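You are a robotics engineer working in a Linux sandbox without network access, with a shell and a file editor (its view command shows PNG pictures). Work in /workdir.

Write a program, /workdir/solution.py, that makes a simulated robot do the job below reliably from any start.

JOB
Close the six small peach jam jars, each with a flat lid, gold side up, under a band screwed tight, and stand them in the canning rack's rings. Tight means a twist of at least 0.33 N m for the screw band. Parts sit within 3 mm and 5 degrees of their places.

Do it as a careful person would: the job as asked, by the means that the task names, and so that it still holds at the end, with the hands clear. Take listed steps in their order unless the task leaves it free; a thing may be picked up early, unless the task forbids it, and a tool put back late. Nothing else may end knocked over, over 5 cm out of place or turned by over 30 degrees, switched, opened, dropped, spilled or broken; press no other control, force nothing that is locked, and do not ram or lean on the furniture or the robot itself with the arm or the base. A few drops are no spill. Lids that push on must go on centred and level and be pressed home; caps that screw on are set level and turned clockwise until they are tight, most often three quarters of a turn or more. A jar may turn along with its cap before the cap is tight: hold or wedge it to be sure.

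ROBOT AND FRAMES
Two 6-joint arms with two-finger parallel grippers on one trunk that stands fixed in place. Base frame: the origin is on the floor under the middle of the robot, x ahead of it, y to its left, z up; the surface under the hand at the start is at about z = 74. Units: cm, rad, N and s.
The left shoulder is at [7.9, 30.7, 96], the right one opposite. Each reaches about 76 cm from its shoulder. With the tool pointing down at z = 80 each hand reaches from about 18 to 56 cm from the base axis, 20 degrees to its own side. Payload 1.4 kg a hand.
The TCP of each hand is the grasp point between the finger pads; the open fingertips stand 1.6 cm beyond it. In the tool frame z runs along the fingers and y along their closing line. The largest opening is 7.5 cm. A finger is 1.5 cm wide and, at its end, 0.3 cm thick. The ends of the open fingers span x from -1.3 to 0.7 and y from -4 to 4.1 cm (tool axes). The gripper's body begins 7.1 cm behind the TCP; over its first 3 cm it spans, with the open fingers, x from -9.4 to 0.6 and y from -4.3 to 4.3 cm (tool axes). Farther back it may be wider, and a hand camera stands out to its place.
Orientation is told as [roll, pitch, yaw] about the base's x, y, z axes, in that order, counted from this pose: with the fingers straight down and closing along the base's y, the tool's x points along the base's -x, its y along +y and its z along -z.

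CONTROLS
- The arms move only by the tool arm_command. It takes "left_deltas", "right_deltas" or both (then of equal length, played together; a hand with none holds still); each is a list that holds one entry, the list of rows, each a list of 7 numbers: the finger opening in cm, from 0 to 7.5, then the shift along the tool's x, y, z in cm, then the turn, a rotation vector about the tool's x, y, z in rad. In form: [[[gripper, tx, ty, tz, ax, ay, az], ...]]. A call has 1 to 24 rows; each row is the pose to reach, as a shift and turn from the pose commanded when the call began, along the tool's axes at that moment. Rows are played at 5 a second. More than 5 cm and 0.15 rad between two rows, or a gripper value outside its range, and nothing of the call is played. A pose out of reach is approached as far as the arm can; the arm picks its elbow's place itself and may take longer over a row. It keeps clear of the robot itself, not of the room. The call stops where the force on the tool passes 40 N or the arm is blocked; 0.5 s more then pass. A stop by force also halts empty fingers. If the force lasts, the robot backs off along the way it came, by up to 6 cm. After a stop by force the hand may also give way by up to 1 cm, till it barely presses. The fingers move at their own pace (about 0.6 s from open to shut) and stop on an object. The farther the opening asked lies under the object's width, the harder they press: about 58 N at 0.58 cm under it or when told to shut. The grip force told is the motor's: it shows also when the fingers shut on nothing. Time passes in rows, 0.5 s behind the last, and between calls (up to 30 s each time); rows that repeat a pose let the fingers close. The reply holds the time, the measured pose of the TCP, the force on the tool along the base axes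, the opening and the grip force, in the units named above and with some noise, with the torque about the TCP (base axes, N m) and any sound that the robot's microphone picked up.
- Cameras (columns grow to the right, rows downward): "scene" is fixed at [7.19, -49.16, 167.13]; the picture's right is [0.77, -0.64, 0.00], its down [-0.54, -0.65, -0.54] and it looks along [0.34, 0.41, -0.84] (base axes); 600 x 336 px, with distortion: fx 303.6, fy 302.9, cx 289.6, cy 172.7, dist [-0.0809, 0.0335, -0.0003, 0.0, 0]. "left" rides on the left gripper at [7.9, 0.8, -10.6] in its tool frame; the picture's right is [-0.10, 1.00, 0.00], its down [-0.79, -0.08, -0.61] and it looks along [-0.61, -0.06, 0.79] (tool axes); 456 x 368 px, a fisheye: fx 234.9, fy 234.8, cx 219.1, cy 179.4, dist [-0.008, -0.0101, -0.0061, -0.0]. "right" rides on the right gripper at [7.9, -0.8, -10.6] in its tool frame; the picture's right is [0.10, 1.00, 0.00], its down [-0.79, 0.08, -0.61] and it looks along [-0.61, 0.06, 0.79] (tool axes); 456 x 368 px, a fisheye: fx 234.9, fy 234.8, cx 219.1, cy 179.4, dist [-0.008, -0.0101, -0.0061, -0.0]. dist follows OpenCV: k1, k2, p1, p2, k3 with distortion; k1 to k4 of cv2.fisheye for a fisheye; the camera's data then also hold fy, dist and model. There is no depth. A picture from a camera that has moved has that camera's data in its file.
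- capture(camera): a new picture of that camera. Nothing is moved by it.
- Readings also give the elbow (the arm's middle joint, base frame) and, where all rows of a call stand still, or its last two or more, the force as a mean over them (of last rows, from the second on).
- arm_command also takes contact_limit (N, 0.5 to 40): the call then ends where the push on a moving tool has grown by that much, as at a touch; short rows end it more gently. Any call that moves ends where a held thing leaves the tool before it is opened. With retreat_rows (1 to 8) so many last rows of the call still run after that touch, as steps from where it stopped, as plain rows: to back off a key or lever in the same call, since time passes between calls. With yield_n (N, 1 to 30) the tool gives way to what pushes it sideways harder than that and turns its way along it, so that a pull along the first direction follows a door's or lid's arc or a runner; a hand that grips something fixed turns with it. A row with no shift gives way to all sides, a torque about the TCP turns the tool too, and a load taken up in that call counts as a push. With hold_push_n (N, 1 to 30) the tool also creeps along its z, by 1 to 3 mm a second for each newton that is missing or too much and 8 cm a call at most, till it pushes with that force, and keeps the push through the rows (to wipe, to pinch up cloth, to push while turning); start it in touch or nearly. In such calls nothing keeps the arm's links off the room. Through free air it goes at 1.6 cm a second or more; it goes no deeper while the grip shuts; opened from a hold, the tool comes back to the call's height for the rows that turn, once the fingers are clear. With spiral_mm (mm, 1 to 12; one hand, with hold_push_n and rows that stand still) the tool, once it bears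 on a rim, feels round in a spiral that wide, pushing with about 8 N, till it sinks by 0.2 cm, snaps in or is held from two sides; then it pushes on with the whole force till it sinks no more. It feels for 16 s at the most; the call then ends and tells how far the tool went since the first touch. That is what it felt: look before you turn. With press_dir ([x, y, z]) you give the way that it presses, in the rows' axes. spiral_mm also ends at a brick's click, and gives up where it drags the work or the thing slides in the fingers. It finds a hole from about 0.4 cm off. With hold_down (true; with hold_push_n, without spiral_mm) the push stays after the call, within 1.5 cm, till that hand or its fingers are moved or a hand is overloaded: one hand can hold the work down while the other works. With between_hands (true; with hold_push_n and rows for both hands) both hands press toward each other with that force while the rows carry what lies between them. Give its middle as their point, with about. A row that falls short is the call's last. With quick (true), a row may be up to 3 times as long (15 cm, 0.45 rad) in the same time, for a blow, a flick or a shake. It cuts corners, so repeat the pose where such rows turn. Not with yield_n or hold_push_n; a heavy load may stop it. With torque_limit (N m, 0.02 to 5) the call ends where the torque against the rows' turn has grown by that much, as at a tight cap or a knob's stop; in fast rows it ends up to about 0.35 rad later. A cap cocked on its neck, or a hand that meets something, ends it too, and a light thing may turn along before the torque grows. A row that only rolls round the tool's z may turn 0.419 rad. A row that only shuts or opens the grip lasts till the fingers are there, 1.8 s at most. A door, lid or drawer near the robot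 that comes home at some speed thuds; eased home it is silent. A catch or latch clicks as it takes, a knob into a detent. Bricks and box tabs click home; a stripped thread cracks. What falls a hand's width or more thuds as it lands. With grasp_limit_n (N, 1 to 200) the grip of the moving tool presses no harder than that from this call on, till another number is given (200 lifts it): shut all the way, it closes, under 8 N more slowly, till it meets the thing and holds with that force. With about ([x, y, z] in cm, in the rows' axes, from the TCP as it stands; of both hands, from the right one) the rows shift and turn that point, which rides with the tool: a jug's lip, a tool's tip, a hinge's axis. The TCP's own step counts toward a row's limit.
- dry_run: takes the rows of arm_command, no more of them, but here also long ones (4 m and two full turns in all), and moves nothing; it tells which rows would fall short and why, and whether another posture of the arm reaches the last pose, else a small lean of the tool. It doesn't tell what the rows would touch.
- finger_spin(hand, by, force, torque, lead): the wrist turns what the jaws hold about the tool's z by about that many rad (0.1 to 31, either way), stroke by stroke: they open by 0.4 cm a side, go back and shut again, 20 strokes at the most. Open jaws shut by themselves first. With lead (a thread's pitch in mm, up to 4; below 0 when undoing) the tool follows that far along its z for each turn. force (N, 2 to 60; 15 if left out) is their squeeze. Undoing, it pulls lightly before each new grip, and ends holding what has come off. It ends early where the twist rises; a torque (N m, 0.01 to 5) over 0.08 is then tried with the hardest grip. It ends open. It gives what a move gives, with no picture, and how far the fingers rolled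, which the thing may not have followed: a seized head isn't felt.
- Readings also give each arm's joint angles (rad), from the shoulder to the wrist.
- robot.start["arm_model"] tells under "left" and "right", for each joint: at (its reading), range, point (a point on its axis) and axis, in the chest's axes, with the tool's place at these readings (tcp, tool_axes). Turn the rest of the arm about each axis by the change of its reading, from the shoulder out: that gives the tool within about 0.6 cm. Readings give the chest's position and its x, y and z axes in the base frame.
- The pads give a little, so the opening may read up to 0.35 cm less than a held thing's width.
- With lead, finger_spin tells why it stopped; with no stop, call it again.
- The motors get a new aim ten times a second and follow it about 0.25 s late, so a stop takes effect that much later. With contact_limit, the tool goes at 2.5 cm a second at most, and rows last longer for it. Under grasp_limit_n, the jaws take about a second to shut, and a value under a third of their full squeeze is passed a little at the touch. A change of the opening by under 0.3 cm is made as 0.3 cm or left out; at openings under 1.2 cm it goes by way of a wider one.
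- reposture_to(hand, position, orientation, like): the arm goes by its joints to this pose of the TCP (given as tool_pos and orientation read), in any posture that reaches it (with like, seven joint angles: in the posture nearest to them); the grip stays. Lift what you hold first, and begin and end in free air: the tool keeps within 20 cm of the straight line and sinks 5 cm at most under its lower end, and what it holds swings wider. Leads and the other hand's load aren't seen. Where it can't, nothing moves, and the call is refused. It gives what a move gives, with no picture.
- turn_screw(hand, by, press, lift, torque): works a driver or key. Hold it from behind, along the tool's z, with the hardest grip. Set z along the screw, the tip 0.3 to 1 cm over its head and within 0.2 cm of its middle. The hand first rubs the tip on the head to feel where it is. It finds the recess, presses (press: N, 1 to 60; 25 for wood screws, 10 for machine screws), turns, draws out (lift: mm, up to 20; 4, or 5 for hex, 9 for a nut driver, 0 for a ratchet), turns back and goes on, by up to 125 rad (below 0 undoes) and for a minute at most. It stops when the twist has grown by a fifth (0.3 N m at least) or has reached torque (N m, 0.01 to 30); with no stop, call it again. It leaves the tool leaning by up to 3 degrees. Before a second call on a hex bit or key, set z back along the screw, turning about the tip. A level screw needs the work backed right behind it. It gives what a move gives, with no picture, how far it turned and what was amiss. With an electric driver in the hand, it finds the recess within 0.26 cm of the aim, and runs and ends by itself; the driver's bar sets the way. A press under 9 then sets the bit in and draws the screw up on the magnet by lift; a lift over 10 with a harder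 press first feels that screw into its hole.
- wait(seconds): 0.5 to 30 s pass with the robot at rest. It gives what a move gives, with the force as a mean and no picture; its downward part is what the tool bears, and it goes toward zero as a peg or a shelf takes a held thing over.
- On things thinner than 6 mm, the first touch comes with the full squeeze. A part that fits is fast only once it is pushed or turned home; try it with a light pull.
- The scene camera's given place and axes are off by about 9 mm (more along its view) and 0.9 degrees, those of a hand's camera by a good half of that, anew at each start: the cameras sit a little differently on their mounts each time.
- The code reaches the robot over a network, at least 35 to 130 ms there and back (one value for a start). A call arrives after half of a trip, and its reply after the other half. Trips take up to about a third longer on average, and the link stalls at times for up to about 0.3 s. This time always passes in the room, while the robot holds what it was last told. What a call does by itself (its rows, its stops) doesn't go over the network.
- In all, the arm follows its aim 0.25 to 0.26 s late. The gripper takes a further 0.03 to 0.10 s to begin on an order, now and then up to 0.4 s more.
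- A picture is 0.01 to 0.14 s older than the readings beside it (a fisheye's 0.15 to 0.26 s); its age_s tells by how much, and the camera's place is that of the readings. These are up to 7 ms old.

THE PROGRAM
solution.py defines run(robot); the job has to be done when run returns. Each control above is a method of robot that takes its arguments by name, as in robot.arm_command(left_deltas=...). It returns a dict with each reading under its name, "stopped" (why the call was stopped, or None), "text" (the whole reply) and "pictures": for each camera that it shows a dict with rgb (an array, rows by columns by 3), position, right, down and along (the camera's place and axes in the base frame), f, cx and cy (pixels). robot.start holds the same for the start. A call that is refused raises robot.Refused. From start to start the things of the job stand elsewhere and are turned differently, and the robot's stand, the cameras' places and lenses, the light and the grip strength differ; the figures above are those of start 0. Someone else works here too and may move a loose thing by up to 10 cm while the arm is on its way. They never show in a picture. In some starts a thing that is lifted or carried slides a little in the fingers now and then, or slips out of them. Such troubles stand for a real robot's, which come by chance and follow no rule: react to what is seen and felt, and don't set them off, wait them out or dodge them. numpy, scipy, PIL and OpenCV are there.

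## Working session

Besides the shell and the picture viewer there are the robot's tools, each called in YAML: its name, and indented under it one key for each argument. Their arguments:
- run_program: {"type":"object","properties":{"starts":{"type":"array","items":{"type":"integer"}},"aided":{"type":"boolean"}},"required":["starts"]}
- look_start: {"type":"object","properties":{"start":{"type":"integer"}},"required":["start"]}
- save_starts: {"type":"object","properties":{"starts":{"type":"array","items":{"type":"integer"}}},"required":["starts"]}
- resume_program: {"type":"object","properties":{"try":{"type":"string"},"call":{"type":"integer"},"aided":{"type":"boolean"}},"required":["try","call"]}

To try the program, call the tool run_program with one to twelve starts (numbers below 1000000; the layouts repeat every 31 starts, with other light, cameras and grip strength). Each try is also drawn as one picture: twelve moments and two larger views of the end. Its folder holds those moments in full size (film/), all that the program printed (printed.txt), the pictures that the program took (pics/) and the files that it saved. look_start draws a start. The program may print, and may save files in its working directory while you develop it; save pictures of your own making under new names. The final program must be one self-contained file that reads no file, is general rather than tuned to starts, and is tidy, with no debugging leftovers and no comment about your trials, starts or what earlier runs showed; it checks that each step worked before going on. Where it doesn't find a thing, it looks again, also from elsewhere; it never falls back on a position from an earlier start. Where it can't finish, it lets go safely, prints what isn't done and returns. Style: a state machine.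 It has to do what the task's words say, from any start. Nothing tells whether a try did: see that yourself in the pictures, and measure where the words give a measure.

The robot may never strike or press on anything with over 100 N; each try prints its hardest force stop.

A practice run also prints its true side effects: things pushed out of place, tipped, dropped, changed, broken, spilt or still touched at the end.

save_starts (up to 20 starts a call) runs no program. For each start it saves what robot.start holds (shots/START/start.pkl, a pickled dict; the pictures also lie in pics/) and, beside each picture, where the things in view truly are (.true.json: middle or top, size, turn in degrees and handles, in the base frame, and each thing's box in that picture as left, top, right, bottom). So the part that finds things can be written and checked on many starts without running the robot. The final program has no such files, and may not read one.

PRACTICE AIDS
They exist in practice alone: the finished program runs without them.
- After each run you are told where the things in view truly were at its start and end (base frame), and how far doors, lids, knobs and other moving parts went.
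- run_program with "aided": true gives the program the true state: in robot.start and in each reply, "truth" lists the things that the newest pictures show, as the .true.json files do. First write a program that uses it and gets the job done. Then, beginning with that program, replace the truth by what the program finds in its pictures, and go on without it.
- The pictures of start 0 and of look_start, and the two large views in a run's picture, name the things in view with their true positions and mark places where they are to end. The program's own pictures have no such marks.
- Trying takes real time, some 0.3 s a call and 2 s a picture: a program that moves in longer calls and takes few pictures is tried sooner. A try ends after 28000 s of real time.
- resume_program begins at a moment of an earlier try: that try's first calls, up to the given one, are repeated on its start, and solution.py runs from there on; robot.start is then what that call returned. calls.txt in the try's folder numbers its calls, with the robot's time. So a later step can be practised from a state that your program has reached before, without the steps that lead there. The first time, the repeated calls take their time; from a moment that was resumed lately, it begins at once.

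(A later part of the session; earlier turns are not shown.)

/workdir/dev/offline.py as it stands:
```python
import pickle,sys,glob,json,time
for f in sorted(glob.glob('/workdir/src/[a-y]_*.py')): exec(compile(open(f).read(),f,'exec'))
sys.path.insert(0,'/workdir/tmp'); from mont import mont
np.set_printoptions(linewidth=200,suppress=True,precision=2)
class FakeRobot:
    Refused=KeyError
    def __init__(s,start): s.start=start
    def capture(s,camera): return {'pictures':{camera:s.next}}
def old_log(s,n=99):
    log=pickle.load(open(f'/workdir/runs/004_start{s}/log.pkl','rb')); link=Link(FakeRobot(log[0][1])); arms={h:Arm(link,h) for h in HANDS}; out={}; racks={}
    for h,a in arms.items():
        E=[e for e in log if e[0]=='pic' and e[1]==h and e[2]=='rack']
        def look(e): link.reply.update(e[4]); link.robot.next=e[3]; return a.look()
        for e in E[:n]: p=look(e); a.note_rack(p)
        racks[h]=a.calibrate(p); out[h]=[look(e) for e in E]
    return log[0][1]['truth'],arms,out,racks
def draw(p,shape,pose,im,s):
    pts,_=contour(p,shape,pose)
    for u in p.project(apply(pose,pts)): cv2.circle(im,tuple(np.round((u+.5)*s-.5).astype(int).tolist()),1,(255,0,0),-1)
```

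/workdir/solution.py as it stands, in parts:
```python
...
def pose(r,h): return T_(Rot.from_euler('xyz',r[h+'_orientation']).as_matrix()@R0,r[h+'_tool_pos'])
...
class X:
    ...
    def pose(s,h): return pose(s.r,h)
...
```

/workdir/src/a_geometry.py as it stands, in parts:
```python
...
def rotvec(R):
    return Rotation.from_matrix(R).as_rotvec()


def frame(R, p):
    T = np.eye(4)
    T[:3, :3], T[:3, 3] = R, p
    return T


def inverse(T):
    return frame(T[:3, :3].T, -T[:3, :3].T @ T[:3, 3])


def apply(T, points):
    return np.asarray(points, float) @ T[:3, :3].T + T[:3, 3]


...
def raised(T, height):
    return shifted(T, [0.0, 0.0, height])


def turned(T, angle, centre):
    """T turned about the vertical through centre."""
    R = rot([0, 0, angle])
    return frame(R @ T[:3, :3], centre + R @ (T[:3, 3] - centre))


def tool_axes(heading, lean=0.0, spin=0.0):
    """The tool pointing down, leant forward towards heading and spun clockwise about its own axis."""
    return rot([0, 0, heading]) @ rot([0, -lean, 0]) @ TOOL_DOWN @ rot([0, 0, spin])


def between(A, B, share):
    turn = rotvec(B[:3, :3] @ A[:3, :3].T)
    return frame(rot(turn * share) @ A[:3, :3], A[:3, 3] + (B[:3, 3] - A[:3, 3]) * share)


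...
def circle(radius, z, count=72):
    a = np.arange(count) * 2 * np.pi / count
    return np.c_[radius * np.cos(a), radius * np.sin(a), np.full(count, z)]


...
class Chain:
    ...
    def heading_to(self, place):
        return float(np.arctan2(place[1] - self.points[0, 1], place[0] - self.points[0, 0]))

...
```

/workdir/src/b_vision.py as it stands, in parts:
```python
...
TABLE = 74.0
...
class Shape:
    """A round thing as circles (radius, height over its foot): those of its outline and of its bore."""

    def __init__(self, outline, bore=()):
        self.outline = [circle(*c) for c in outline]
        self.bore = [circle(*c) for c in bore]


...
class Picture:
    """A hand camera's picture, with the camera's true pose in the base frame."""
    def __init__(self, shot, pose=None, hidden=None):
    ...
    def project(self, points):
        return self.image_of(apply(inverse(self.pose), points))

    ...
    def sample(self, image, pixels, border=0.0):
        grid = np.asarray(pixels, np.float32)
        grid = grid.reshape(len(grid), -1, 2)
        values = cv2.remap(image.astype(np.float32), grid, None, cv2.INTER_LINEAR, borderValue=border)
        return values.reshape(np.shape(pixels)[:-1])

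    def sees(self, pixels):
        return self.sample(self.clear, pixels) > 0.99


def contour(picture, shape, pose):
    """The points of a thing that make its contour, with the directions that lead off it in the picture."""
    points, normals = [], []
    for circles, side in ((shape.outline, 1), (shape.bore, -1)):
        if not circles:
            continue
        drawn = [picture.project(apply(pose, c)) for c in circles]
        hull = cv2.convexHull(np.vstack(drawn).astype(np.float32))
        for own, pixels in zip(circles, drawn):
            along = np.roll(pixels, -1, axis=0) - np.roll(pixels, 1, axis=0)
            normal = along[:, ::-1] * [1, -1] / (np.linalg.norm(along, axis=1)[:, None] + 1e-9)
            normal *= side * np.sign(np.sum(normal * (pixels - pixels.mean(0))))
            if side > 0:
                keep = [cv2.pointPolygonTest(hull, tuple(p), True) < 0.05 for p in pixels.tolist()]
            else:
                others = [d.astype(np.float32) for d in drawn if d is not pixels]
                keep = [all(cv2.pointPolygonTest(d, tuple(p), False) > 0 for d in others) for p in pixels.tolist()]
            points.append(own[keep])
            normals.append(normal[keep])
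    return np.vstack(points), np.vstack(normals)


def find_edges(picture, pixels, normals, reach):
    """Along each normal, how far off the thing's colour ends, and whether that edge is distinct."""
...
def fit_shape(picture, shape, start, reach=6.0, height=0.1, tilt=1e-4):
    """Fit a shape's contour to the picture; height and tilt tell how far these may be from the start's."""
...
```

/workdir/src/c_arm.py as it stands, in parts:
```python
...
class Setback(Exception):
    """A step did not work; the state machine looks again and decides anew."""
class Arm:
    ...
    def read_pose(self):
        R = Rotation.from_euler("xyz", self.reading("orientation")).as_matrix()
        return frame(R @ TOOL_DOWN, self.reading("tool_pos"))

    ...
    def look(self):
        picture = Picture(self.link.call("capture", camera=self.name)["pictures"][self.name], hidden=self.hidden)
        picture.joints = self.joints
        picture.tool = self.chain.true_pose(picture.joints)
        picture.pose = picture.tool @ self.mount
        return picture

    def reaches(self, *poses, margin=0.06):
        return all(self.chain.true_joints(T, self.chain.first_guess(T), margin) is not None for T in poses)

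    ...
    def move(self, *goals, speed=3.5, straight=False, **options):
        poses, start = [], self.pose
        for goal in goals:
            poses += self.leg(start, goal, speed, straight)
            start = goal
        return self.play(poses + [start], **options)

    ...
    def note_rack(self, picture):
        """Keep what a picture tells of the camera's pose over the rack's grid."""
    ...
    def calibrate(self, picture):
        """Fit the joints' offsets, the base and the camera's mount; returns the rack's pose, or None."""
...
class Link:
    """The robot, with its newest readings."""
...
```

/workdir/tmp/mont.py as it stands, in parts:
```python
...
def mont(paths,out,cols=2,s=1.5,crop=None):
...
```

View /workdir/tmp/a.png

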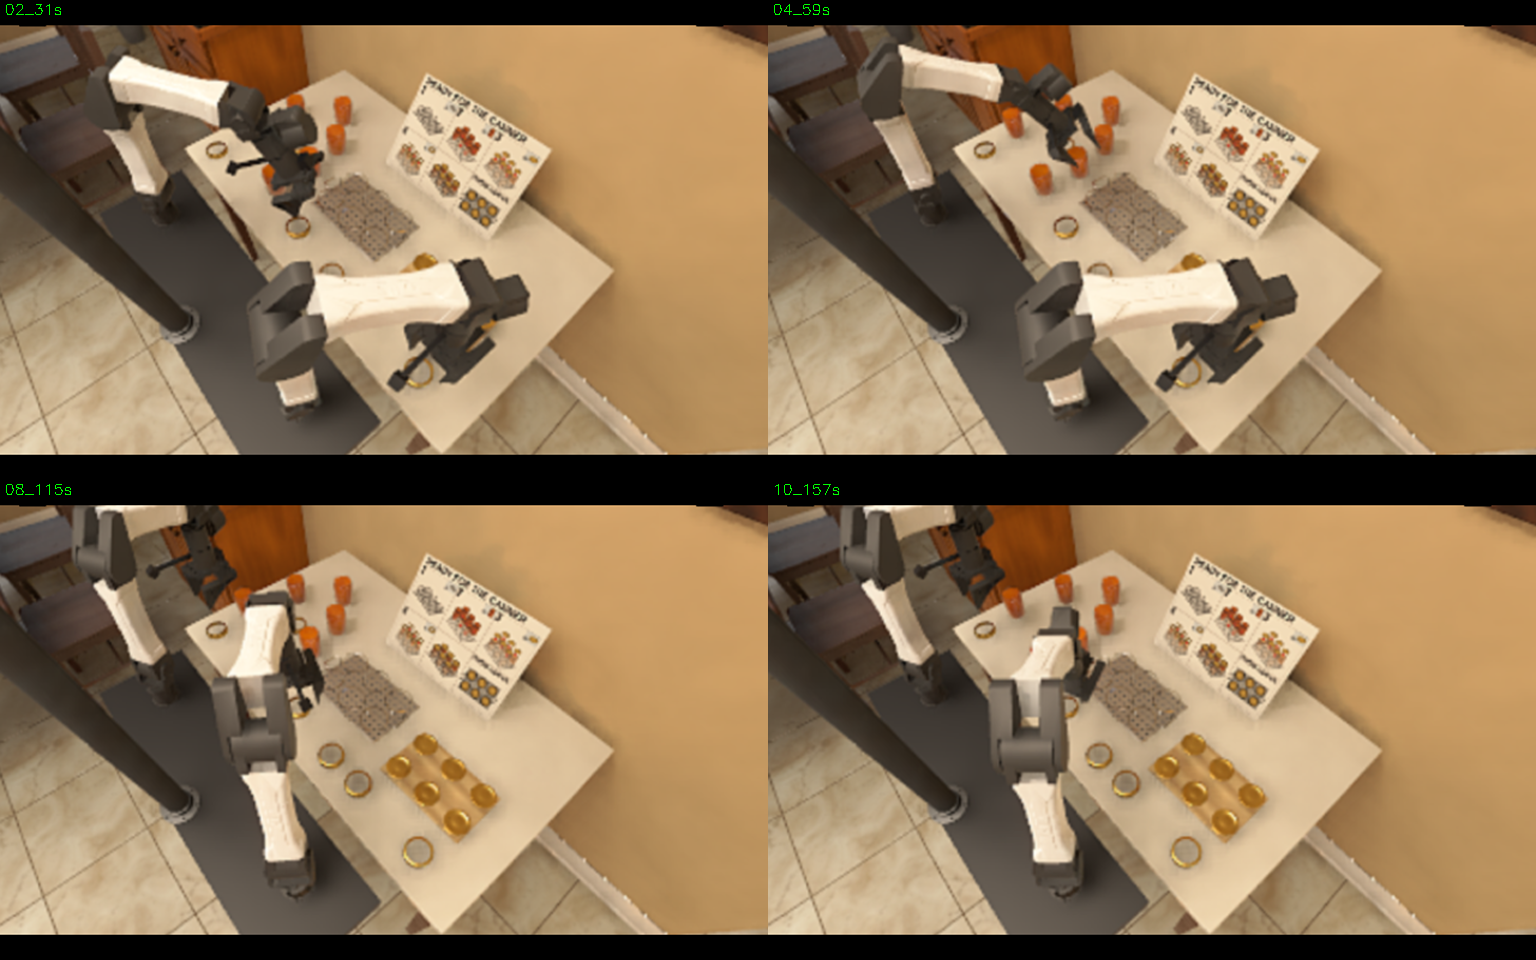

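```bash
cd /workdir && cat > build.sh <<'E'
#!/bin/bash
# build.sh [experiment files...]  -> solution.py
cd /workdir; cat src/[a-z]_*.py "$@" > solution.py; python -m py_compile solution.py && wc -l solution.py
E
chmod +x build.sh
cat > src/d_survey.py <<'E'
# ---------------------------------------------------------------- calibrating the arms

SIGHT = np.array([-0.26, 0.0, 0.966])       # the middle of the camera's clear view, in the tool's axes
CLEAR = TABLE + 17.0                        # the hand is above everything from this height on
RACK_GUESSES = ((45, 8), (38, 8), (52, 8), (45, 22), (45, -6))
RACK_VIEWS = ((0.15, -0.7, 36), (0.3, -1.4, 32), (0.7, -0.6, 37), (0.8, 0.1, 35),      # lean, spin, distance
              (0.6, 0.9, 33), (0.3, 1.4, 34), (0.0, 0.6, 31), (0.1, 0.0, 29))


def view_of(arm, target, distance, lean=0.0, spin=0.0):
    """A pose in free air, near the one wished for, from which the camera sees the target."""
    heading = arm.chain.heading_to(target)
    for more in np.arange(0.0, 0.9, 0.08):
        R = tool_axes(heading, lean + more, spin)
        T = frame(R, target - R @ (SIGHT * distance + arm.mount[:3, 3]))
        T = raised(T, max(0.0, CLEAR - min(T[2, 3], apply(T, arm.mount[:3, 3])[2])))
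        if arm.reaches(T, margin=0.12):
            return T
    return None


def park(arm):
    """Out of the other arm's way, high over its own side."""
    side = 1 if arm.name == "left" else -1
    goal = frame(tool_axes(0.35 * side, 0.2), [30.0, 40.0 * side, CLEAR + 6])
    here = arm.pose
    arm.move(raised(here, max(0.0, CLEAR - here[2, 3])), goal)


def survey_rack(arm):
    """Calibrate the arm on the rack's holes; returns the rack's pose as this arm knows it."""
    holes = None
    for x, y in RACK_GUESSES:
        arm.move(view_of(arm, np.array([x, y, PLATE]), 38, 0.3))
        holes = arm.note_rack(arm.look())
        if holes is not None:
            break
    else:
        raise Setback("the rack is not to be seen")
    for sweep in range(3):
        for lean, spin, distance in RACK_VIEWS:
            middle = (holes.min(axis=0) + holes.max(axis=0)) / 2
            view = view_of(arm, middle, distance + 2 * sweep, lean, spin * (1 - 0.2 * sweep))
            if view is None:
                continue
            arm.move(view)
            picture = arm.look()
            more = arm.note_rack(picture)
            holes = holes if more is None else np.vstack([holes, more])
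        rack = arm.calibrate(picture) if len(arm.rack_views) >= 7 else None
        if rack is not None:
            return rack
    raise Setback(f"the {arm.name} arm could not be calibrated")


def calibrate_arms(arms):
    """Calibrate both arms and give them one frame; returns the rack's pose in it."""
    racks = []
    for arm in arms:
        park(arm)
    for arm in arms:
        racks.append(survey_rack(arm))
        park(arm)
    if racks[0][:3, 0] @ racks[1][:3, 0] < 0:
        racks[1] = turned(racks[1], np.pi, racks[1][:3, 3])
    rack = between(*racks, 0.5)
    for arm, own in zip(arms, racks):
        arm.chain.base = rack @ inverse(own) @ arm.chain.base
    return rack


E
cat > dev/x.py <<'E'
import pickle,os,time,hashlib
np.set_printoptions(linewidth=200,suppress=True,precision=2)
LOG=[]
class XLink(Link):
    def call(s,control,**kw):
        r=Link.call(s,control,**kw); s.n=getattr(s,'n',0)+1
        if control!='capture': LOG.append((s.n,control,kw,{k:v for k,v in r.items() if k not in('pictures','truth')}))
        if r.get('stopped'): print(f'  [{s.n}] stopped:',r['stopped'])
        return r
def setup(robot,key=None):
    """calibrated arms, cached by start"""
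    start=robot.start
    key=key or hashlib.md5(str([start['left_tool_pos'],start['right_tool_pos'],start['left_orientation']]).encode()).hexdigest()[:8]
    path=f'/workdir/cache/{key}.pkl'; c=pickle.load(open(path,'rb')) if os.path.exists(path) else None
    class R: pass
    link=XLink(robot); now=dict(link.reply)
    if c: link.reply=dict(c['start'])
    arms=[Arm(link,h) for h in HANDS]; link.reply.update(now)
    if c:
        for a in arms: a.chain.offsets,a.chain.base,a.mount,a.hidden=c[a.name]
        rack=c['rack']; start=c['start']
    else:
        rack=calibrate_arms(arms); os.makedirs('/workdir/cache',exist_ok=True)
        pickle.dump(dict(start=dict(start),rack=rack,**{a.name:(a.chain.offsets,a.chain.base,a.mount,a.hidden) for a in arms}),open(path,'wb'))
        for a in arms: print(a.name,len(a.rack_views),'misfit %.2f'%a.misfit,np.degrees(a.chain.offsets),a.chain.base[:3,3])
    print('key',key)
    M=None
    if 'truth' in start:
        t=[t for t in start['truth'] if 'rack' in t['name']][0]; yaw=np.radians(t['yaw']); a=rotvec(rack[:3,:3])[2]; yw=a+((yaw-a+np.pi/2)%np.pi-np.pi/2)
        M=rack@inverse(frame(rot([0,0,yw]),[*t['centre'][:2],PLATE]))
    return link,arms,rack,M,start
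def truths(truth,M,key): return [apply(M,[*t['centre'][:2],t['foot_top_z'][0]]) for t in truth if key in t['name']]
PICS=[]
def snap(arm,tag=''):
    p=arm.look(); PICS.append((tag,arm.name,dict(rgb=p.rgb,f=p.focal[0],fy=p.focal[1],cx=p.centre[0],cy=p.centre[1],dist=p.dist,right=p.read_pose[:3,0],down=p.read_pose[:3,1],along=p.read_pose[:3,2],position=p.read_pose[:3,3]),p.pose,p.tool,arm.hidden,arm.width,arm.link.n,arm.link.reply.get('truth'))); return p
def save(**kw): pickle.dump(dict(log=LOG,pics=PICS,**kw),open('log.pkl','wb'))
def run(robot):
    try: experiment(robot)
    except Exception:
        import traceback; traceback.print_exc(file=__import__('sys').stdout)
    save()
E
cat > dev/e_close.py <<'E'
def experiment(robot):
    link,(L,R),rack,M,start=setup(robot); print('t',link.reply['time'],link.n)
    tr=start['truth']; near=lambda a,k:sorted(truths(tr,M,k),key=a.chain.distance_to)
    for a,kind,h in ((L,'jam jar',9.8),(R,'lid',0.4),(R,'band',1.5)):
        for c in near(a,kind)[:2]:
            top=c+[0,0,h]
            for lean,up,spin in ((0,8,0),(0.1,3.5,0),(0.35,4,0),(0.6,5,0),(0.2,4,0.9)):
                if kind=='jam jar' and lean>0.5: lean=0.75; up=7
                T=frame(tool_axes(a.chain.heading_to(c),lean,spin),top+[0,0,up])
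                if not a.reaches(T): continue
                if gap(a.pose[:3,3],c)>5: a.move(raised(a.pose,max(0,CLEAR-a.pose[2,3])),raised(T,max(0,CLEAR-T[2,3])) if a.reaches(raised(T,max(0,CLEAR-T[2,3]))) else T)
                a.move(T); print(kind,lean,(inverse(a.pose)@T)[:3,3]); snap(a,(kind,c))
        park(a)
    for a in (L,R):
        for d,lean in ((22,0),(24,0.5),(26,0.3)):
            a.move(view_of(a,rack[:3,3],d,lean)); snap(a,('rack',rack))
        park(a)
E
./build.sh dev/x.py dev/e_close.py
```

```text
729 solution.py
```

run_program:
  starts: [9,15,12]
  aided: true

```text
start 9: the program ran to its end; ended at 182 s after 123 calls; force stops 0; side effects: none; picture: runs/006_start9/film.png
truly, at the start (base frame, cm): canning rack middle [50.4, 9.1, 75.6], turned -91.0 degrees; small peach jam jar middle [46.2, 53.7, 78.9], turned 160.0 degrees; flat jam lid middle [47.3, -13.7, 76.0], turned 178.0 degrees; small peach jam jar middle [43.6, 42.7, 78.9], turned -171.0 degrees; flat jam lid middle [47.0, -23.7, 76.0], turned 178.0 degrees; small peach jam jar middle [48.2, 32.6, 78.9], turned 177.0 degrees; flat jam lid middle [46.6, -33.6, 76.0], turned 178.0 degrees; small peach jam jar middle [70.9, 57.5, 78.9], turned 153.0 degrees; flat jam lid middle [57.3, -14.0, 76.0], turned 178.0 degrees; small peach jam jar middle [57.1, 44.9, 78.9], turned -96.0 degrees; flat jam lid middle [56.9, -24.0, 76.0], turned 178.0 degrees; small peach jam jar middle [33.3, 13.0, 78.9], turned -115.0 degrees; flat jam lid middle [56.6, -34.0, 76.0], turned 178.0 degrees; screw band middle [28.0, -14.3, 74.8], turned -142.0 degrees; screw band middle [33.3, 27.9, 74.8], turned 178.0 degrees; screw band middle [33.0, 0.6, 74.8], turned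 -133.0 degrees
truly, at the end (base frame, cm): canning rack middle [50.4, 9.1, 75.6], turned -91.0 degrees; small peach jam jar middle [46.2, 53.7, 78.9], turned 160.0 degrees; flat jam lid middle [47.3, -13.7, 76.0], turned 178.0 degrees; small peach jam jar middle [43.6, 42.7, 78.9], turned -171.0 degrees; flat jam lid middle [47.0, -23.7, 76.0], turned 178.0 degrees; small peach jam jar middle [48.2, 32.6, 78.9], turned 177.0 degrees; flat jam lid middle [46.6, -33.6, 76.0], turned 178.0 degrees; small peach jam jar middle [70.9, 57.5, 78.9], turned 153.0 degrees; flat jam lid middle [57.3, -14.0, 76.0], turned 178.0 degrees; small peach jam jar middle [57.1, 44.9, 78.9], turned -96.0 degrees; flat jam lid middle [56.9, -24.0, 76.0], turned 178.0 degrees; small peach jam jar middle [33.3, 13.0, 78.9], turned -115.0 degrees; flat jam lid middle [56.6, -34.0, 76.0], turned 178.0 degrees; screw band middle [28.0, -14.3, 74.8], turned -142.0 degrees; screw band middle [33.3, 27.9, 74.8], turned 178.0 degrees; screw band middle [33.0, 0.6, 74.8], turned -133.0 degrees
left 9 misfit 0.82 [ 0.   -0.2  -0.34  4.94  2.13 -0.25] [ 0.2  -0.17 -0.32]
right 9 misfit 1.03 [ 0.    0.03 -0.94  4.99 -0.2  -0.4 ] [ 0.92 -1.07 -0.83]
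key 42331ac4
t 65.4 40
jam jar 0 [ 0.    0.02 -0.09]
jam jar 0.1 [ 0.07  0.03 -0.  ]
jam jar 0.35 [ 0.   -0.08 -0.03]
jam jar 0.75 [ 0.03 -0.03 -0.02]
jam jar 0.2 [-0.01  0.05  0.04]
jam jar 0 [0.14 0.03 0.16]
jam jar 0.1 [-0.24 -0.01 -0.31]
jam jar 0.35 [0.05 0.01 0.02]
jam jar 0.75 [-0.05 -0.06  0.01]
jam jar 0.2 [ 0.04 -0.1   0.28]
lid 0 [-0.14 -0.14  0.21]
lid 0.1 [-0.33  0.02 -0.6 ]
lid 0.35 [0.07 0.03 0.06]
lid 0.6 [ 0.03 -0.    0.  ]
lid 0.2 [ 0.01 -0.18  0.25]
lid 0 [0.13 0.04 0.15]
lid 0.1 [-0.28 -0.01 -0.44]
lid 0.35 [ 0.08 -0.02  0.04]
lid 0.6 [-0.09  0.   -0.1 ]
lid 0.2 [ 0.08 -0.1   0.41]
band 0 [-0.04 -0.   -0.07]
band 0.1 [-0.11  0.11 -0.11]
band 0.35 [-0.19  0.12 -0.16]
band 0.6 [-0.41  0.1  -0.7 ]
band 0.2 [-0.06 -0.12  0.08]
band 0 [ 0.08 -0.06  0.14]
band 0.1 [-0.37  0.08 -0.44]
band 0.35 [-0.   -0.04 -0.02]
band 0.6 [ 0.02 -0.2  -0.01]
band 0.2 [ 0.2  -0.08  0.23]

start 15: the program ran to its end; ended at 184 s after 123 calls; force stops 0; side effects: none; picture: runs/006_start15/film.png
truly, at the start (base frame, cm): canning rack middle [49.8, 19.9, 75.6], turned -94.0 degrees; small peach jam jar middle [57.7, 56.9, 78.9], turned -162.0 degrees; flat jam lid middle [48.1, -5.6, 76.0], turned -174.0 degrees; small peach jam jar middle [66.1, 68.0, 78.9], turned 38.0 degrees; flat jam lid middle [49.1, -15.5, 76.0], turned -174.0 degrees; small peach jam jar middle [31.0, 12.6, 78.9], turned 126.0 degrees; flat jam lid middle [50.2, -25.5, 76.0], turned -174.0 degrees; small peach jam jar middle [59.6, 44.1, 78.9], turned -22.0 degrees; flat jam lid middle [58.0, -4.5, 76.0], turned -174.0 degrees; small peach jam jar middle [46.7, 70.5, 78.9], turned -176.0 degrees; flat jam lid middle [59.1, -14.5, 76.0], turned -174.0 degrees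; small peach jam jar middle [39.0, 46.3, 78.9], turned 41.0 degrees; flat jam lid middle [60.2, -24.4, 76.0], turned -174.0 degrees; screw band middle [32.6, -0.3, 74.8], turned -48.0 degrees; screw band middle [30.4, 29.8, 74.8], turned 28.0 degrees; screw band middle [37.1, -13.4, 74.8], turned 178.0 degrees
truly, at the end (base frame, cm): canning rack middle [49.8, 19.9, 75.6], turned -94.0 degrees; small peach jam jar middle [57.7, 56.9, 78.9], turned -162.0 degrees; flat jam lid middle [48.1, -5.6, 76.0], turned -174.0 degrees; small peach jam jar middle [66.1, 68.0, 78.9], turned 38.0 degrees; flat jam lid middle [49.1, -15.5, 76.0], turned -174.0 degrees; small peach jam jar middle [31.0, 12.6, 78.9], turned 126.0 degrees; flat jam lid middle [50.2, -25.5, 76.0], turned -174.0 degrees; small peach jam jar middle [59.6, 44.1, 78.9], turned -22.0 degrees; flat jam lid middle [58.0, -4.5, 76.0], turned -174.0 degrees; small peach jam jar middle [46.7, 70.5, 78.9], turned -176.0 degrees; flat jam lid middle [59.1, -14.5, 76.0], turned -174.0 degrees; small peach jam jar middle [39.0, 46.3, 78.9], turned 41.0 degrees; flat jam lid middle [60.2, -24.4, 76.0], turned -174.0 degrees; screw band middle [32.6, -0.3, 74.8], turned -48.0 degrees; screw band middle [30.4, 29.8, 74.8], turned 28.0 degrees; screw band middle [37.1, -13.4, 74.8], turned 178.0 degrees
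left 9 misfit 0.94 [ 0.   -0.07 -0.86 -3.06  0.12 -2.2 ] [-0.89 -0.35  0.16]
right 9 misfit 2.03 [ 0.    0.13  0.03  1.   -0.64 -3.03] [ 2.82 -0.58 -0.3 ]
key 20eafc63
t 64.5 40
jam jar 0 [0.13 0.14 0.05]
jam jar 0.1 [ 0.05  0.02 -0.01]
jam jar 0.35 [ 0.09 -0.05 -0.05]
jam jar 0.75 [ 0.03  0.02 -0.01]
jam jar 0.2 [-0.12  0.01  0.18]
jam jar 0 [ 0.06 -0.02  0.06]
jam jar 0.1 [-0.13  0.14 -0.23]
jam jar 0.35 [-0.05 -0.08 -0.12]
jam jar 0.75 [ 0.21 -0.06  0.05]
jam jar 0.2 [-0.2   0.19  0.12]
lid 0 [-0.14 -0.03 -0.08]
lid 0.1 [-0.09  0.07 -0.32]
lid 0.35 [-0.12  0.   -0.15]
lid 0.6 [ 0.06 -0.05  0.06]
lid 0.2 [-0.07 -0.21  0.34]
lid 0 [-0.09 -0.04 -0.18]
lid 0.1 [-0.13  0.04 -0.31]
lid 0.35 [-0.1   0.02 -0.07]
lid 0.6 [ 0.01 -0.1   0.01]
lid 0.2 [ 0.06 -0.14  0.45]
band 0 [ 0.09 -0.06  0.17]
band 0.1 [-0.14 -0.07 -0.12]
band 0.35 [-0.34 -0.07 -0.27]
band 0.6 [-0.03  0.04 -0.04]
band 0.2 [ 0.03 -0.14  0.25]
band 0 [ 0.08 -0.02  0.14]
band 0.1 [-0.24 -0.05 -0.42]
band 0.35 [-0.09  0.01 -0.02]
band 0.6 [ 0.15  0.02 -0.  ]
band 0.2 [-0.06 -0.14  0.21]

start 12: the program ran to its end; ended at 175 s after 123 calls; force stops 0; side effects: none; picture: runs/006_start12/film.png
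truly, at the start (base frame, cm): canning rack middle [48.3, -0.9, 75.6], turned -89.0 degrees; small peach jam jar middle [66.5, 47.6, 78.9], turned -141.0 degrees; flat jam lid middle [48.8, -26.5, 76.0], turned -171.0 degrees; small peach jam jar middle [28.1, 20.6, 78.9], turned -124.0 degrees; flat jam lid middle [50.4, -36.3, 76.0], turned -171.0 degrees; small peach jam jar middle [63.5, 2.7, 78.9], turned -105.0 degrees; flat jam lid middle [52.0, -46.2, 76.0], turned -171.0 degrees; small peach jam jar middle [54.6, 42.7, 78.9], turned -172.0 degrees; flat jam lid middle [58.7, -24.9, 76.0], turned -171.0 degrees; small peach jam jar middle [41.9, 31.2, 78.9], turned -93.0 degrees; flat jam lid middle [60.3, -34.7, 76.0], turned -171.0 degrees; small peach jam jar middle [42.0, 42.1, 78.9], turned 74.0 degrees; flat jam lid middle [61.9, -44.6, 76.0], turned -171.0 degrees; screw band middle [29.9, -14.7, 74.8], turned 69.0 degrees; screw band middle [29.7, 31.4, 74.8], turned -107.0 degrees; screw band middle [34.6, -32.4, 74.8], turned -157.0 degrees
truly, at the end (base frame, cm): canning rack middle [48.3, -0.9, 75.6], turned -89.0 degrees; small peach jam jar middle [66.5, 47.6, 78.9], turned -141.0 degrees; flat jam lid middle [48.8, -26.5, 76.0], turned -171.0 degrees; small peach jam jar middle [28.1, 20.6, 78.9], turned -124.0 degrees; flat jam lid middle [50.4, -36.3, 76.0], turned -171.0 degrees; small peach jam jar middle [63.5, 2.7, 78.9], turned -105.0 degrees; flat jam lid middle [52.0, -46.2, 76.0], turned -171.0 degrees; small peach jam jar middle [54.6, 42.7, 78.9], turned -172.0 degrees; flat jam lid middle [58.7, -24.9, 76.0], turned -171.0 degrees; small peach jam jar middle [41.9, 31.2, 78.9], turned -93.0 degrees; flat jam lid middle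 [60.3, -34.7, 76.0], turned -171.0 degrees; small peach jam jar middle [42.0, 42.1, 78.9], turned 74.0 degrees; flat jam lid middle [61.9, -44.6, 76.0], turned -171.0 degrees; screw band middle [29.9, -14.7, 74.8], turned 69.0 degrees; screw band middle [29.7, 31.4, 74.8], turned -107.0 degrees; screw band middle [33.5, -25.9, 74.8], turned -159.0 degrees
left 9 misfit 0.85 [ 0.    0.05 -0.46 -0.61  1.15  2.96] [-0.36  0.21  0.08]
right 9 misfit 0.94 [ 0.    0.05  0.09  1.28 -0.32  2.1 ] [ 1.91 -0.81 -0.23]
key 08c91343
t 63.1 40
jam jar 0 [-0.01  0.11 -0.15]
jam jar 0.1 [ 0.2  -0.01 -0.09]
jam jar 0.35 [-0.   -0.13  0.12]
jam jar 0.75 [ 0.04  0.01 -0.02]
jam jar 0.2 [ 0.07  0.31 -0.06]
jam jar 0 [0.05 0.   0.08]
jam jar 0.1 [-0.14  0.   -0.13]
jam jar 0.35 [ 0.11  0.04 -0.13]
jam jar 0.75 [-0.14 -0.    0.07]
jam jar 0.2 [ 0.   -0.    0.28]
lid 0 [-0.14  0.04  0.2 ]
lid 0.1 [-0.01  0.04 -0.48]
lid 0.35 [-0.09 -0.07 -0.13]
lid 0.6 [ 0.02 -0.08  0.08]
lid 0.2 [ 0.11 -0.04  0.3 ]
lid 0 [-0.29  0.11 -0.3 ]
lid 0.1 [ 0.11  0.13 -0.07]
lid 0.35 [ 0.    0.01 -0.03]
lid 0.6 [ 0.03 -0.01  0.02]
lid 0.2 [ 0.   -0.1   0.37]
band 0 [ 0.33 -0.07  0.24]
band 0.1 [-0.09 -0.03  0.02]
band 0.35 [-0.25  0.05 -0.31]
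band 0.6 [0.02 0.   0.03]
band 0.2 [ 0.52 -0.18  0.87]
band 0 [ 0.1  -0.11  0.34]
band 0.1 [-0.09 -0.03 -0.33]
band 0.35 [ 0.04  0.06 -0.13]
band 0.6 [ 0.11 -0.01  0.1 ]
band 0.2 [0.08 0.17 0.1 ]
```

```bash
cd /workdir && cat >> dev/offline.py <<'E'

def load(run):
    d=pickle.load(open(f'/workdir/runs/{run}/log.pkl','rb')); P=[]
    for tag,name,shot,pose,tool,hidden,width,n,truth in d['pics']:
        p=Picture(shot,pose,hidden); p.tag,p.name,p.tool,p.width,p.n,p.truth=tag,name,tool,width,n,truth; P.append(p)
    return d,P
def crop(p,point,size=70,s=4,im=None):
    u=p.project(point); im=cv2.resize(p.rgb[...,::-1],None,fx=s,fy=s,interpolation=cv2.INTER_CUBIC) if im is None else im
    return cv2.getRectSubPix(im,(2*size*s,2*size*s),((u+.5)*s).tolist())
E
cat > tmp/t11.py <<'E'
exec(open('dev/offline.py').read())
d,P=load('006_start9'); ims=[]
for i in (0,1,2,3,10,11,12,13,20,21,22,23):
    p=P[i]; kind,c=p.tag; ims.append(crop(p,c+[0,0,8 if kind=='jam jar' else 0.4],80,3))
mont(ims,'tmp/a.png',4,0.8)
E
python tmp/t11.py
```

```text
(no output)
```

View /workdir/tmp/a.png

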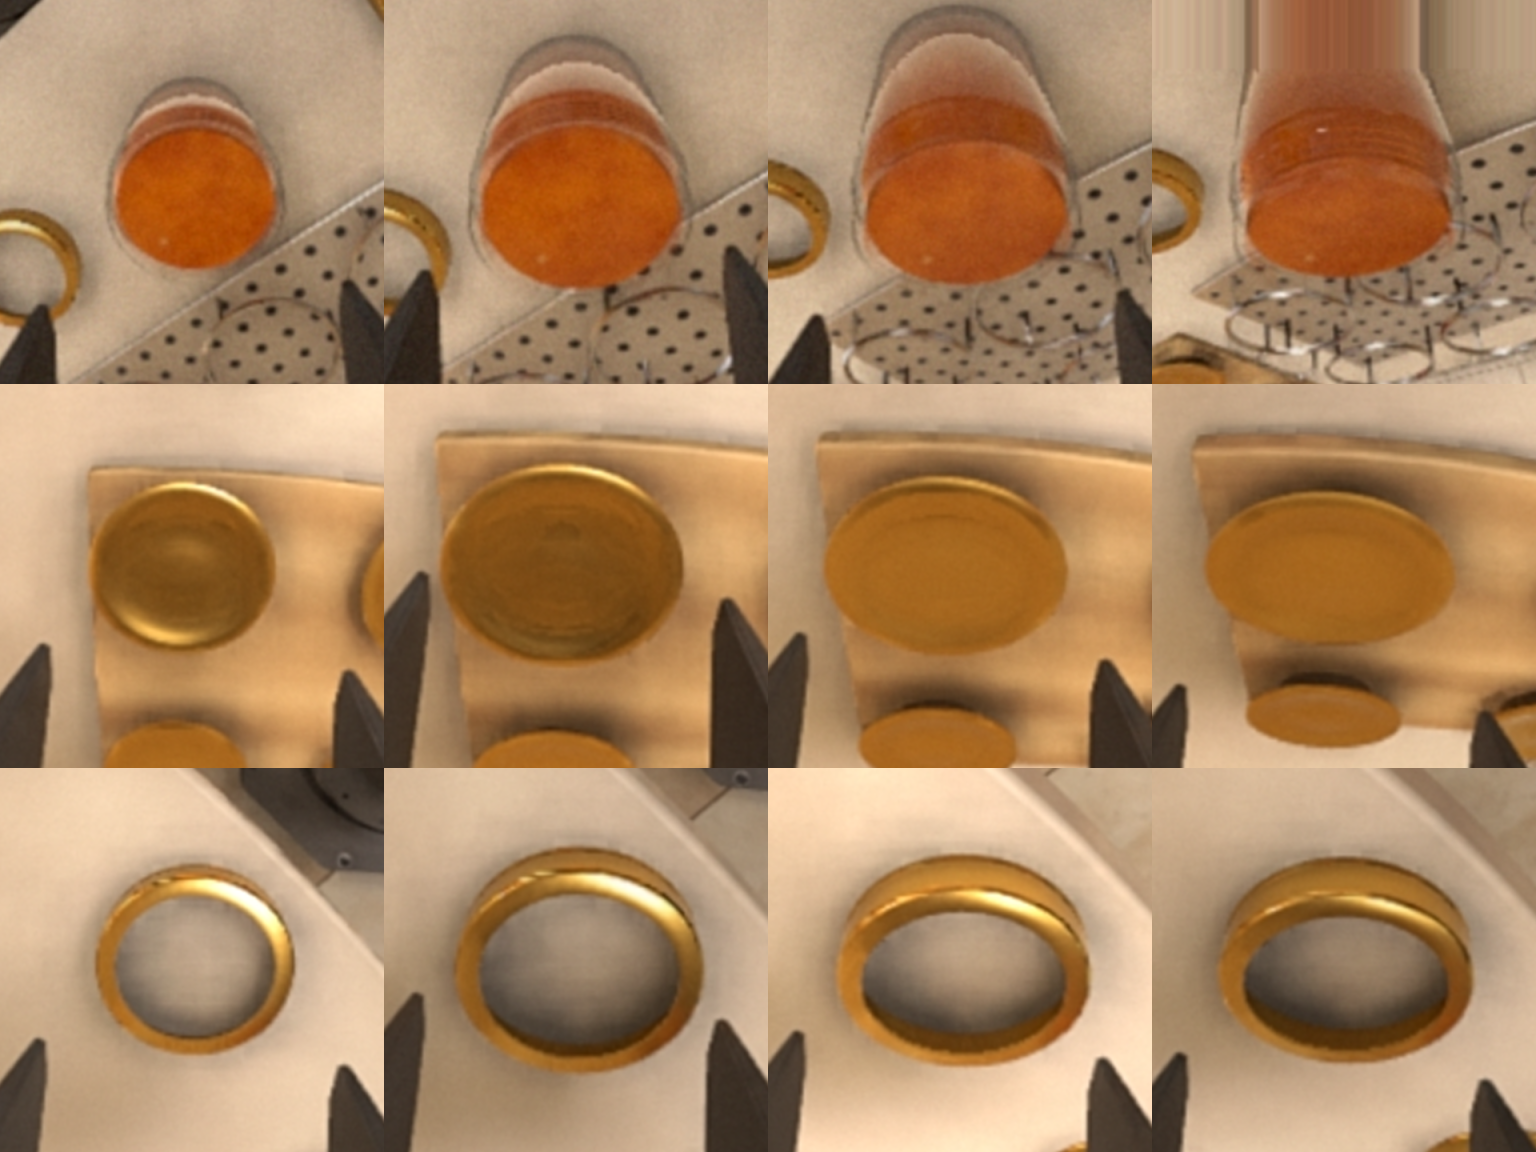

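```bash
cd /workdir && python - <<'E'
import re
s=open('src/b_vision.py').read()
s=s.replace('''    def __init__(self, outline, bore=()):
        self.outline = [circle(*c) for c in outline]
        self.bore = [circle(*c) for c in bore]
''','''    def __init__(self, outline, bore=(), far_side=False):
        self.outline = [circle(*c) for c in outline]
        self.bore = [circle(*c) for c in bore]
        self.far_side = far_side        # only the side away from the camera has a true edge
''')
s=s.replace('''            points.append(own[keep])
''','''            if shape.far_side:
                away = -apply(inverse(pose), picture.pose[:3, 3])[:2]
                keep = keep & (own[:, :2] @ away > -0.2 * np.linalg.norm(away) * np.hypot(*own[0, :2]))
            points.append(own[keep])
''')
open('src/b_vision.py','w').write(s)
E
cat > tmp/t12.py <<'E'
exec(open('dev/offline.py').read())
mk={'band':lambda x:Shape([(x[0],x[1]),(x[0],x[2]),(x[3],1.55)],[(x[4],1.55),(x[5],0.0)]),'lid':lambda x:Shape([(x[0],x[1]),(x[0],x[1]+x[2])]),'jam jar':lambda x:Shape([(x[0],x[1])],far_side=True)}
X0={'band':[3.58,0.0,1.33,3.45,2.85,3.49],'lid':[3.35,1.9,0.2],'jam jar':[2.9,9.0]}
ims=[]; D=[load('006_start%d'%s)[1] for s in (9,15,12)]
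for kind in mk:
    obs=[]
    for P in D:
        G={}
        for p in P:
            if p.tag[0]!=kind: continue
            c=p.tag[1]*[1,1,0]+[0,0,TABLE]
            f=fit_shape(p,mk[kind](X0[kind]),frame(np.eye(3),c),8,height=0.01)
            if f.seen>0.7 and f.support>0.3 and gap(f.place,c)<0.9: G.setdefault(tuple(c),[]).append((p,f))
        obs+=[(np.array(c),O) for c,O in G.items() if len(O)>=3]
    x=np.array(X0[kind]); n=len(x); cs=np.array([np.mean([f.place for p,f in O],0) for c,O in obs])
    for it in range(6):
        rows=[];rhs=[]
        for k,(c,O) in enumerate(obs):
            for p,f in O:
                T=frame(np.eye(3),cs[k]); sh=mk[kind](x); pts,nr=contour(p,sh,T); px=p.project(apply(T,pts)); off,ok,_=find_edges(p,px,nr,4)
                allp=lambda sh:np.vstack(sh.outline+sh.bore); idx=cKDTree(allp(sh)).query(pts)[1]
                Jm=np.zeros((len(pts),n+2*len(obs)))
                for j in range(n): Jm[:,j]=((p.project(apply(T,allp(mk[kind](x+1e-3*np.eye(n)[j]))[idx]))-px)*nr).sum(1)/1e-3
                for j in range(2): Jm[:,n+2*k+j]=((p.project(apply(T,pts)+1e-3*np.eye(3)[j])-px)*nr).sum(1)/1e-3
                w=ok/(1+(off/1.5)**2); rows.append(Jm*w[:,None]); rhs.append(off*w)
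        A=np.vstack(rows);b=np.concatenate(rhs); d=np.linalg.solve(A.T@A+np.eye(A.shape[1])*3,A.T@b); x+=d[:n]; cs[:,:2]+=d[n:].reshape(-1,2)
    print(kind,len(obs),x.round(3).tolist(),'centre err',(cs-[c for c,O in obs])[:,:2].round(2).tolist())
    for hh in (0.01,0.3):
        F=[(np.linalg.norm(p.pose[:3,3]-c),p,fit_shape(p,mk[kind](x),f.pose,3,height=hh),k) for k,(c,O) in enumerate(obs) for p,f in O]
        print('  support',np.percentile([f[2].support for f in F],[5,50,95]),'scatter',np.std([f[2].place-cs[f[3]] for f in F],0).round(3).tolist())
    print('  z',[np.mean([f[2].place[2]-TABLE for f in F if f[3]==k]).round(2) for k in range(len(obs))])
    for d,p,f,k in sorted(F,key=lambda e:e[0])[:20:5]:
        im=cv2.resize(p.rgb[...,::-1],None,fx=3,fy=3,interpolation=cv2.INTER_CUBIC); draw(p,mk[kind](x),f.pose,im,3)
        ims.append(crop(p,apply(f.pose,[0,0,x[1]]),62,3,im))
mont(ims,'tmp/a.png',4,1)
E
python tmp/t12.py
```

```text
band 5 [3.596, 0.181, 1.144, 3.518, 2.778, 3.653] centre err [[-0.03, 0.14], [0.01, 0.19], [-0.12, -0.07], [-0.01, 0.08], [0.1, -0.03]]
  support [0.55 0.76 0.83] scatter [0.062, 0.054, 0.002]
  support [0.56 0.77 0.84] scatter [0.057, 0.054, 0.043]
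  z [np.float64(0.03), np.float64(-0.02), np.float64(0.02), np.float64(-0.01), np.float64(0.06)]
lid 6 [3.269, 2.586, 0.001] centre err [[-0.11, -0.4], [-0.2, -0.18], [-0.12, -0.18], [-0.1, -0.2], [-0.04, -0.11], [0.02, -0.21]]
  support [0.41 0.65 0.81] scatter [0.125, 0.053, 0.002]
  support [0.54 0.71 0.83] scatter [0.111, 0.064, 0.135]
  z [np.float64(0.02), np.float64(-0.12), np.float64(0.01), np.float64(-0.07), np.float64(-0.04), np.float64(0.05)]
jam jar 6 [2.856, 9.265] centre err [[0.04, 0.12], [0.39, 0.19], [-0.07, 0.04], [0.02, 0.09], [-0.0, 0.14], [0.03, 0.07]]
  support [0.65 0.79 0.92] scatter [0.037, 0.049, 0.0]
  support [0.64 0.8  0.95] scatter [0.063, 0.059, 0.046]
  z [np.float64(-0.07), np.float64(-0.08), np.float64(-0.03), np.float64(-0.13), np.float64(-0.06), np.float64(-0.04)]
```

View /workdir/tmp/a.png

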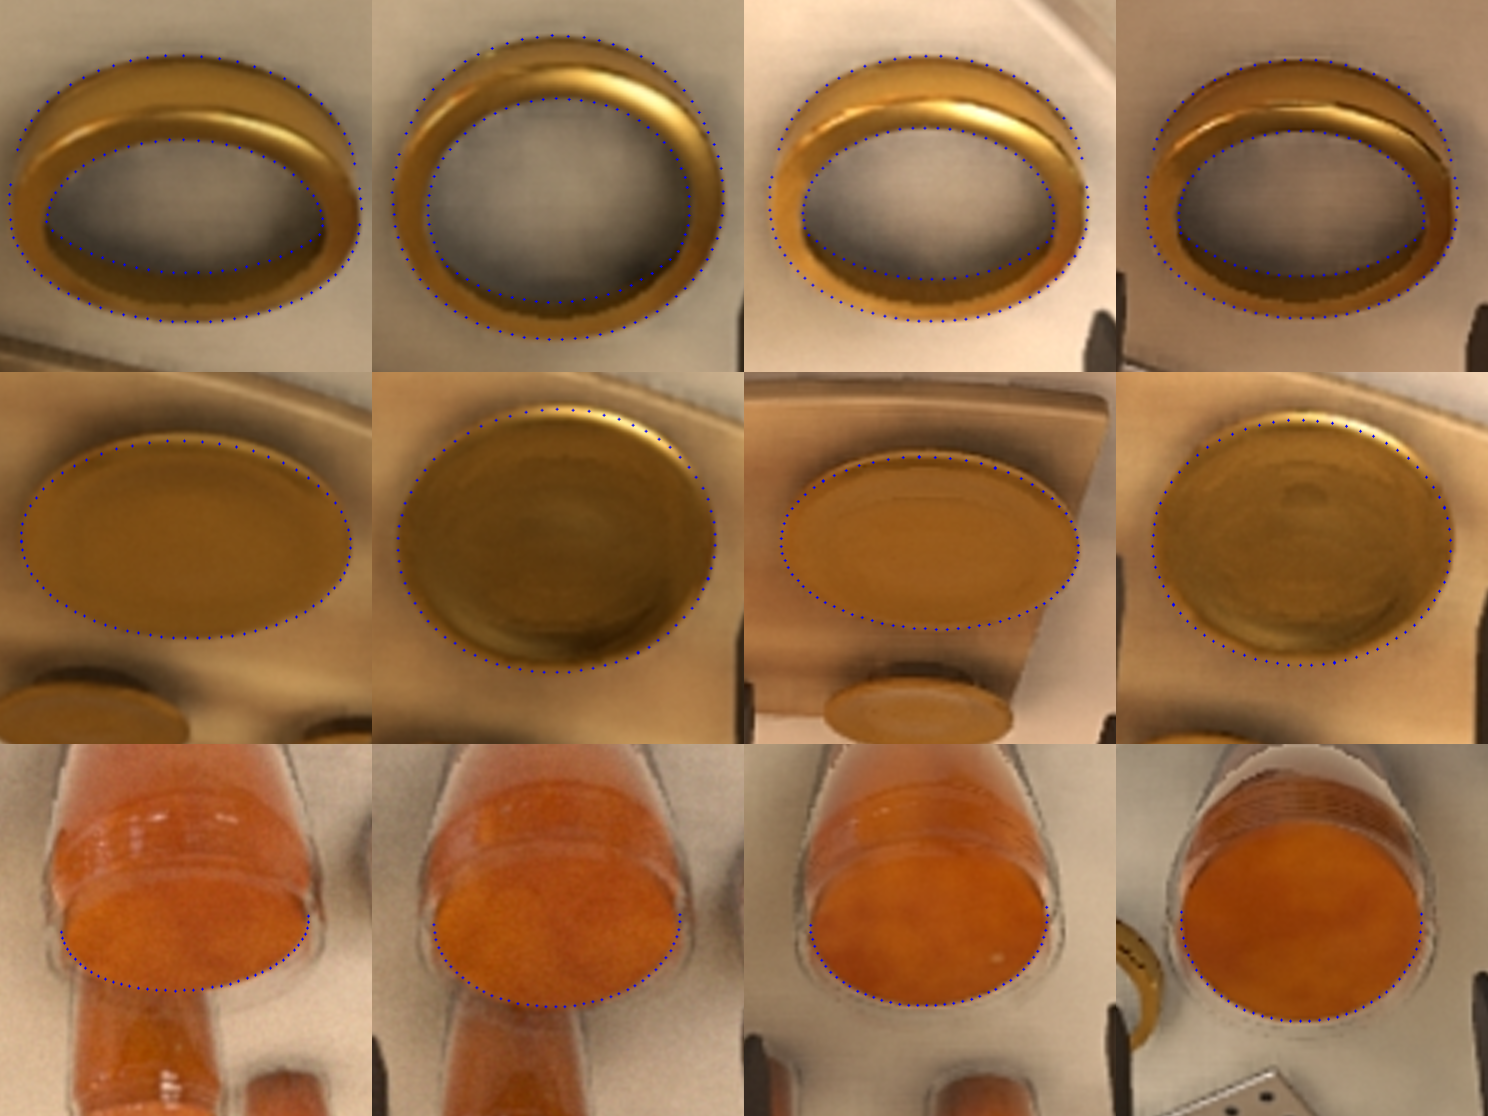

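```bash
cd /workdir && sed -i "s/'lid':lambda x:Shape(\[(x\[0\],x\[1\]),(x\[0\],x\[1\]+x\[2\])\])/'lid':lambda x:Shape([(x[0],x[1])],far_side=True)/; s/'lid':\[3.35,1.9,0.2\]/'lid':[3.35,2.1]/" tmp/t12.py && python tmp/t12.py | sed -n 5,8p; cat > tmp/t13.py <<'E'
exec(open('dev/offline.py').read())
ims=[]
for s in (9,15,12):
    P=[p for p in load('006_start%d'%s)[1] if p.tag[0]=='rack']; rack=P[0].tag[1]; k=22
    gx,gy=np.meshgrid(np.arange(-17,17,1/k),np.arange(-10.5,10.5,1/k))
    for z in (77.05,):
        S=[]
        for p in P:
            px=p.project(apply(rack,np.stack([gx,gy,0*gx+z-PLATE],-1))); g=p.sample(p.bright,px); g=np.abs(g-cv2.GaussianBlur(g,(0,0),6)); g[~p.sees(px)]=np.nan; S.append(g)
        m=np.nan_to_num(np.nanmedian(S,0)); im=cv2.cvtColor(np.clip(m*1500,0,255).astype(np.uint8),cv2.COLOR_GRAY2BGR)
        res=[]
        for cx in (-9.3,0,9.3):
            for cy in (-4.6,4.6):
                from scipy.optimize import minimize
                from scipy.ndimage import map_coordinates
                mm=cv2.GaussianBlur(m,(0,0),2.5); a=np.linspace(0,6.28,120)
                sc=lambda x:-map_coordinates(mm,[(x[1]+x[2]*np.sin(a)+10.5)*k,(x[0]+x[2]*np.cos(a)+17)*k],order=1).mean()
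                x0=min([(cx+i,cy+j,r) for i in np.arange(-.8,.9,.2) for j in np.arange(-.6,.7,.2) for r in (3.6,3.8,4.0)],key=sc)
                x=minimize(sc,x0,method='Nelder-Mead').x; res.append(x); cv2.circle(im,(int((x[0]+17)*k),int((x[1]+10.5)*k)),int((x[2]-.3)*k),(0,0,255),1)
        print(np.array(res).T); ims.append(im)
ims.append(cv2.resize(P[0].rgb[:230,50:400,::-1],None,fx=2,fy=2,interpolation=cv2.INTER_CUBIC))
mont(ims,'tmp/a.png',2,1)
E
python tmp/t13.py 2>/dev/null
```

```text
lid 6 [3.282, 2.644] centre err [[-0.18, -0.39], [-0.35, -0.2], [-0.21, -0.19], [-0.23, -0.24], [-0.17, -0.12], [-0.05, -0.18]]
  support [0.   0.61 0.83] scatter [0.34, 0.135, 0.0]
  support [0.   0.66 0.85] scatter [0.345, 0.138, 0.072]
  z [np.float64(0.01), np.float64(-0.05), np.float64(0.01), np.float64(-0.0), np.float64(-0.02), np.float64(0.03)]
[[-9.42 -9.3  -0.   -0.    9.72  9.85]
 [-4.55  4.18 -4.52  4.89 -4.69  4.88]
 [ 4.01  3.55  4.07  3.89  3.95  3.87]]
[[-9.81 -9.66 -0.22 -0.26  9.64  9.8 ]
 [-4.85  4.96 -4.68  5.03 -4.8   4.91]
 [ 3.89  3.95  4.05  4.07  3.93  3.76]]
[[-9.58 -9.62 -0.   -0.    9.6   9.87]
 [-4.61  4.86 -4.74  4.79 -4.82  4.83]
 [ 4.09  3.86  3.96  3.8   3.92  3.86]]
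```

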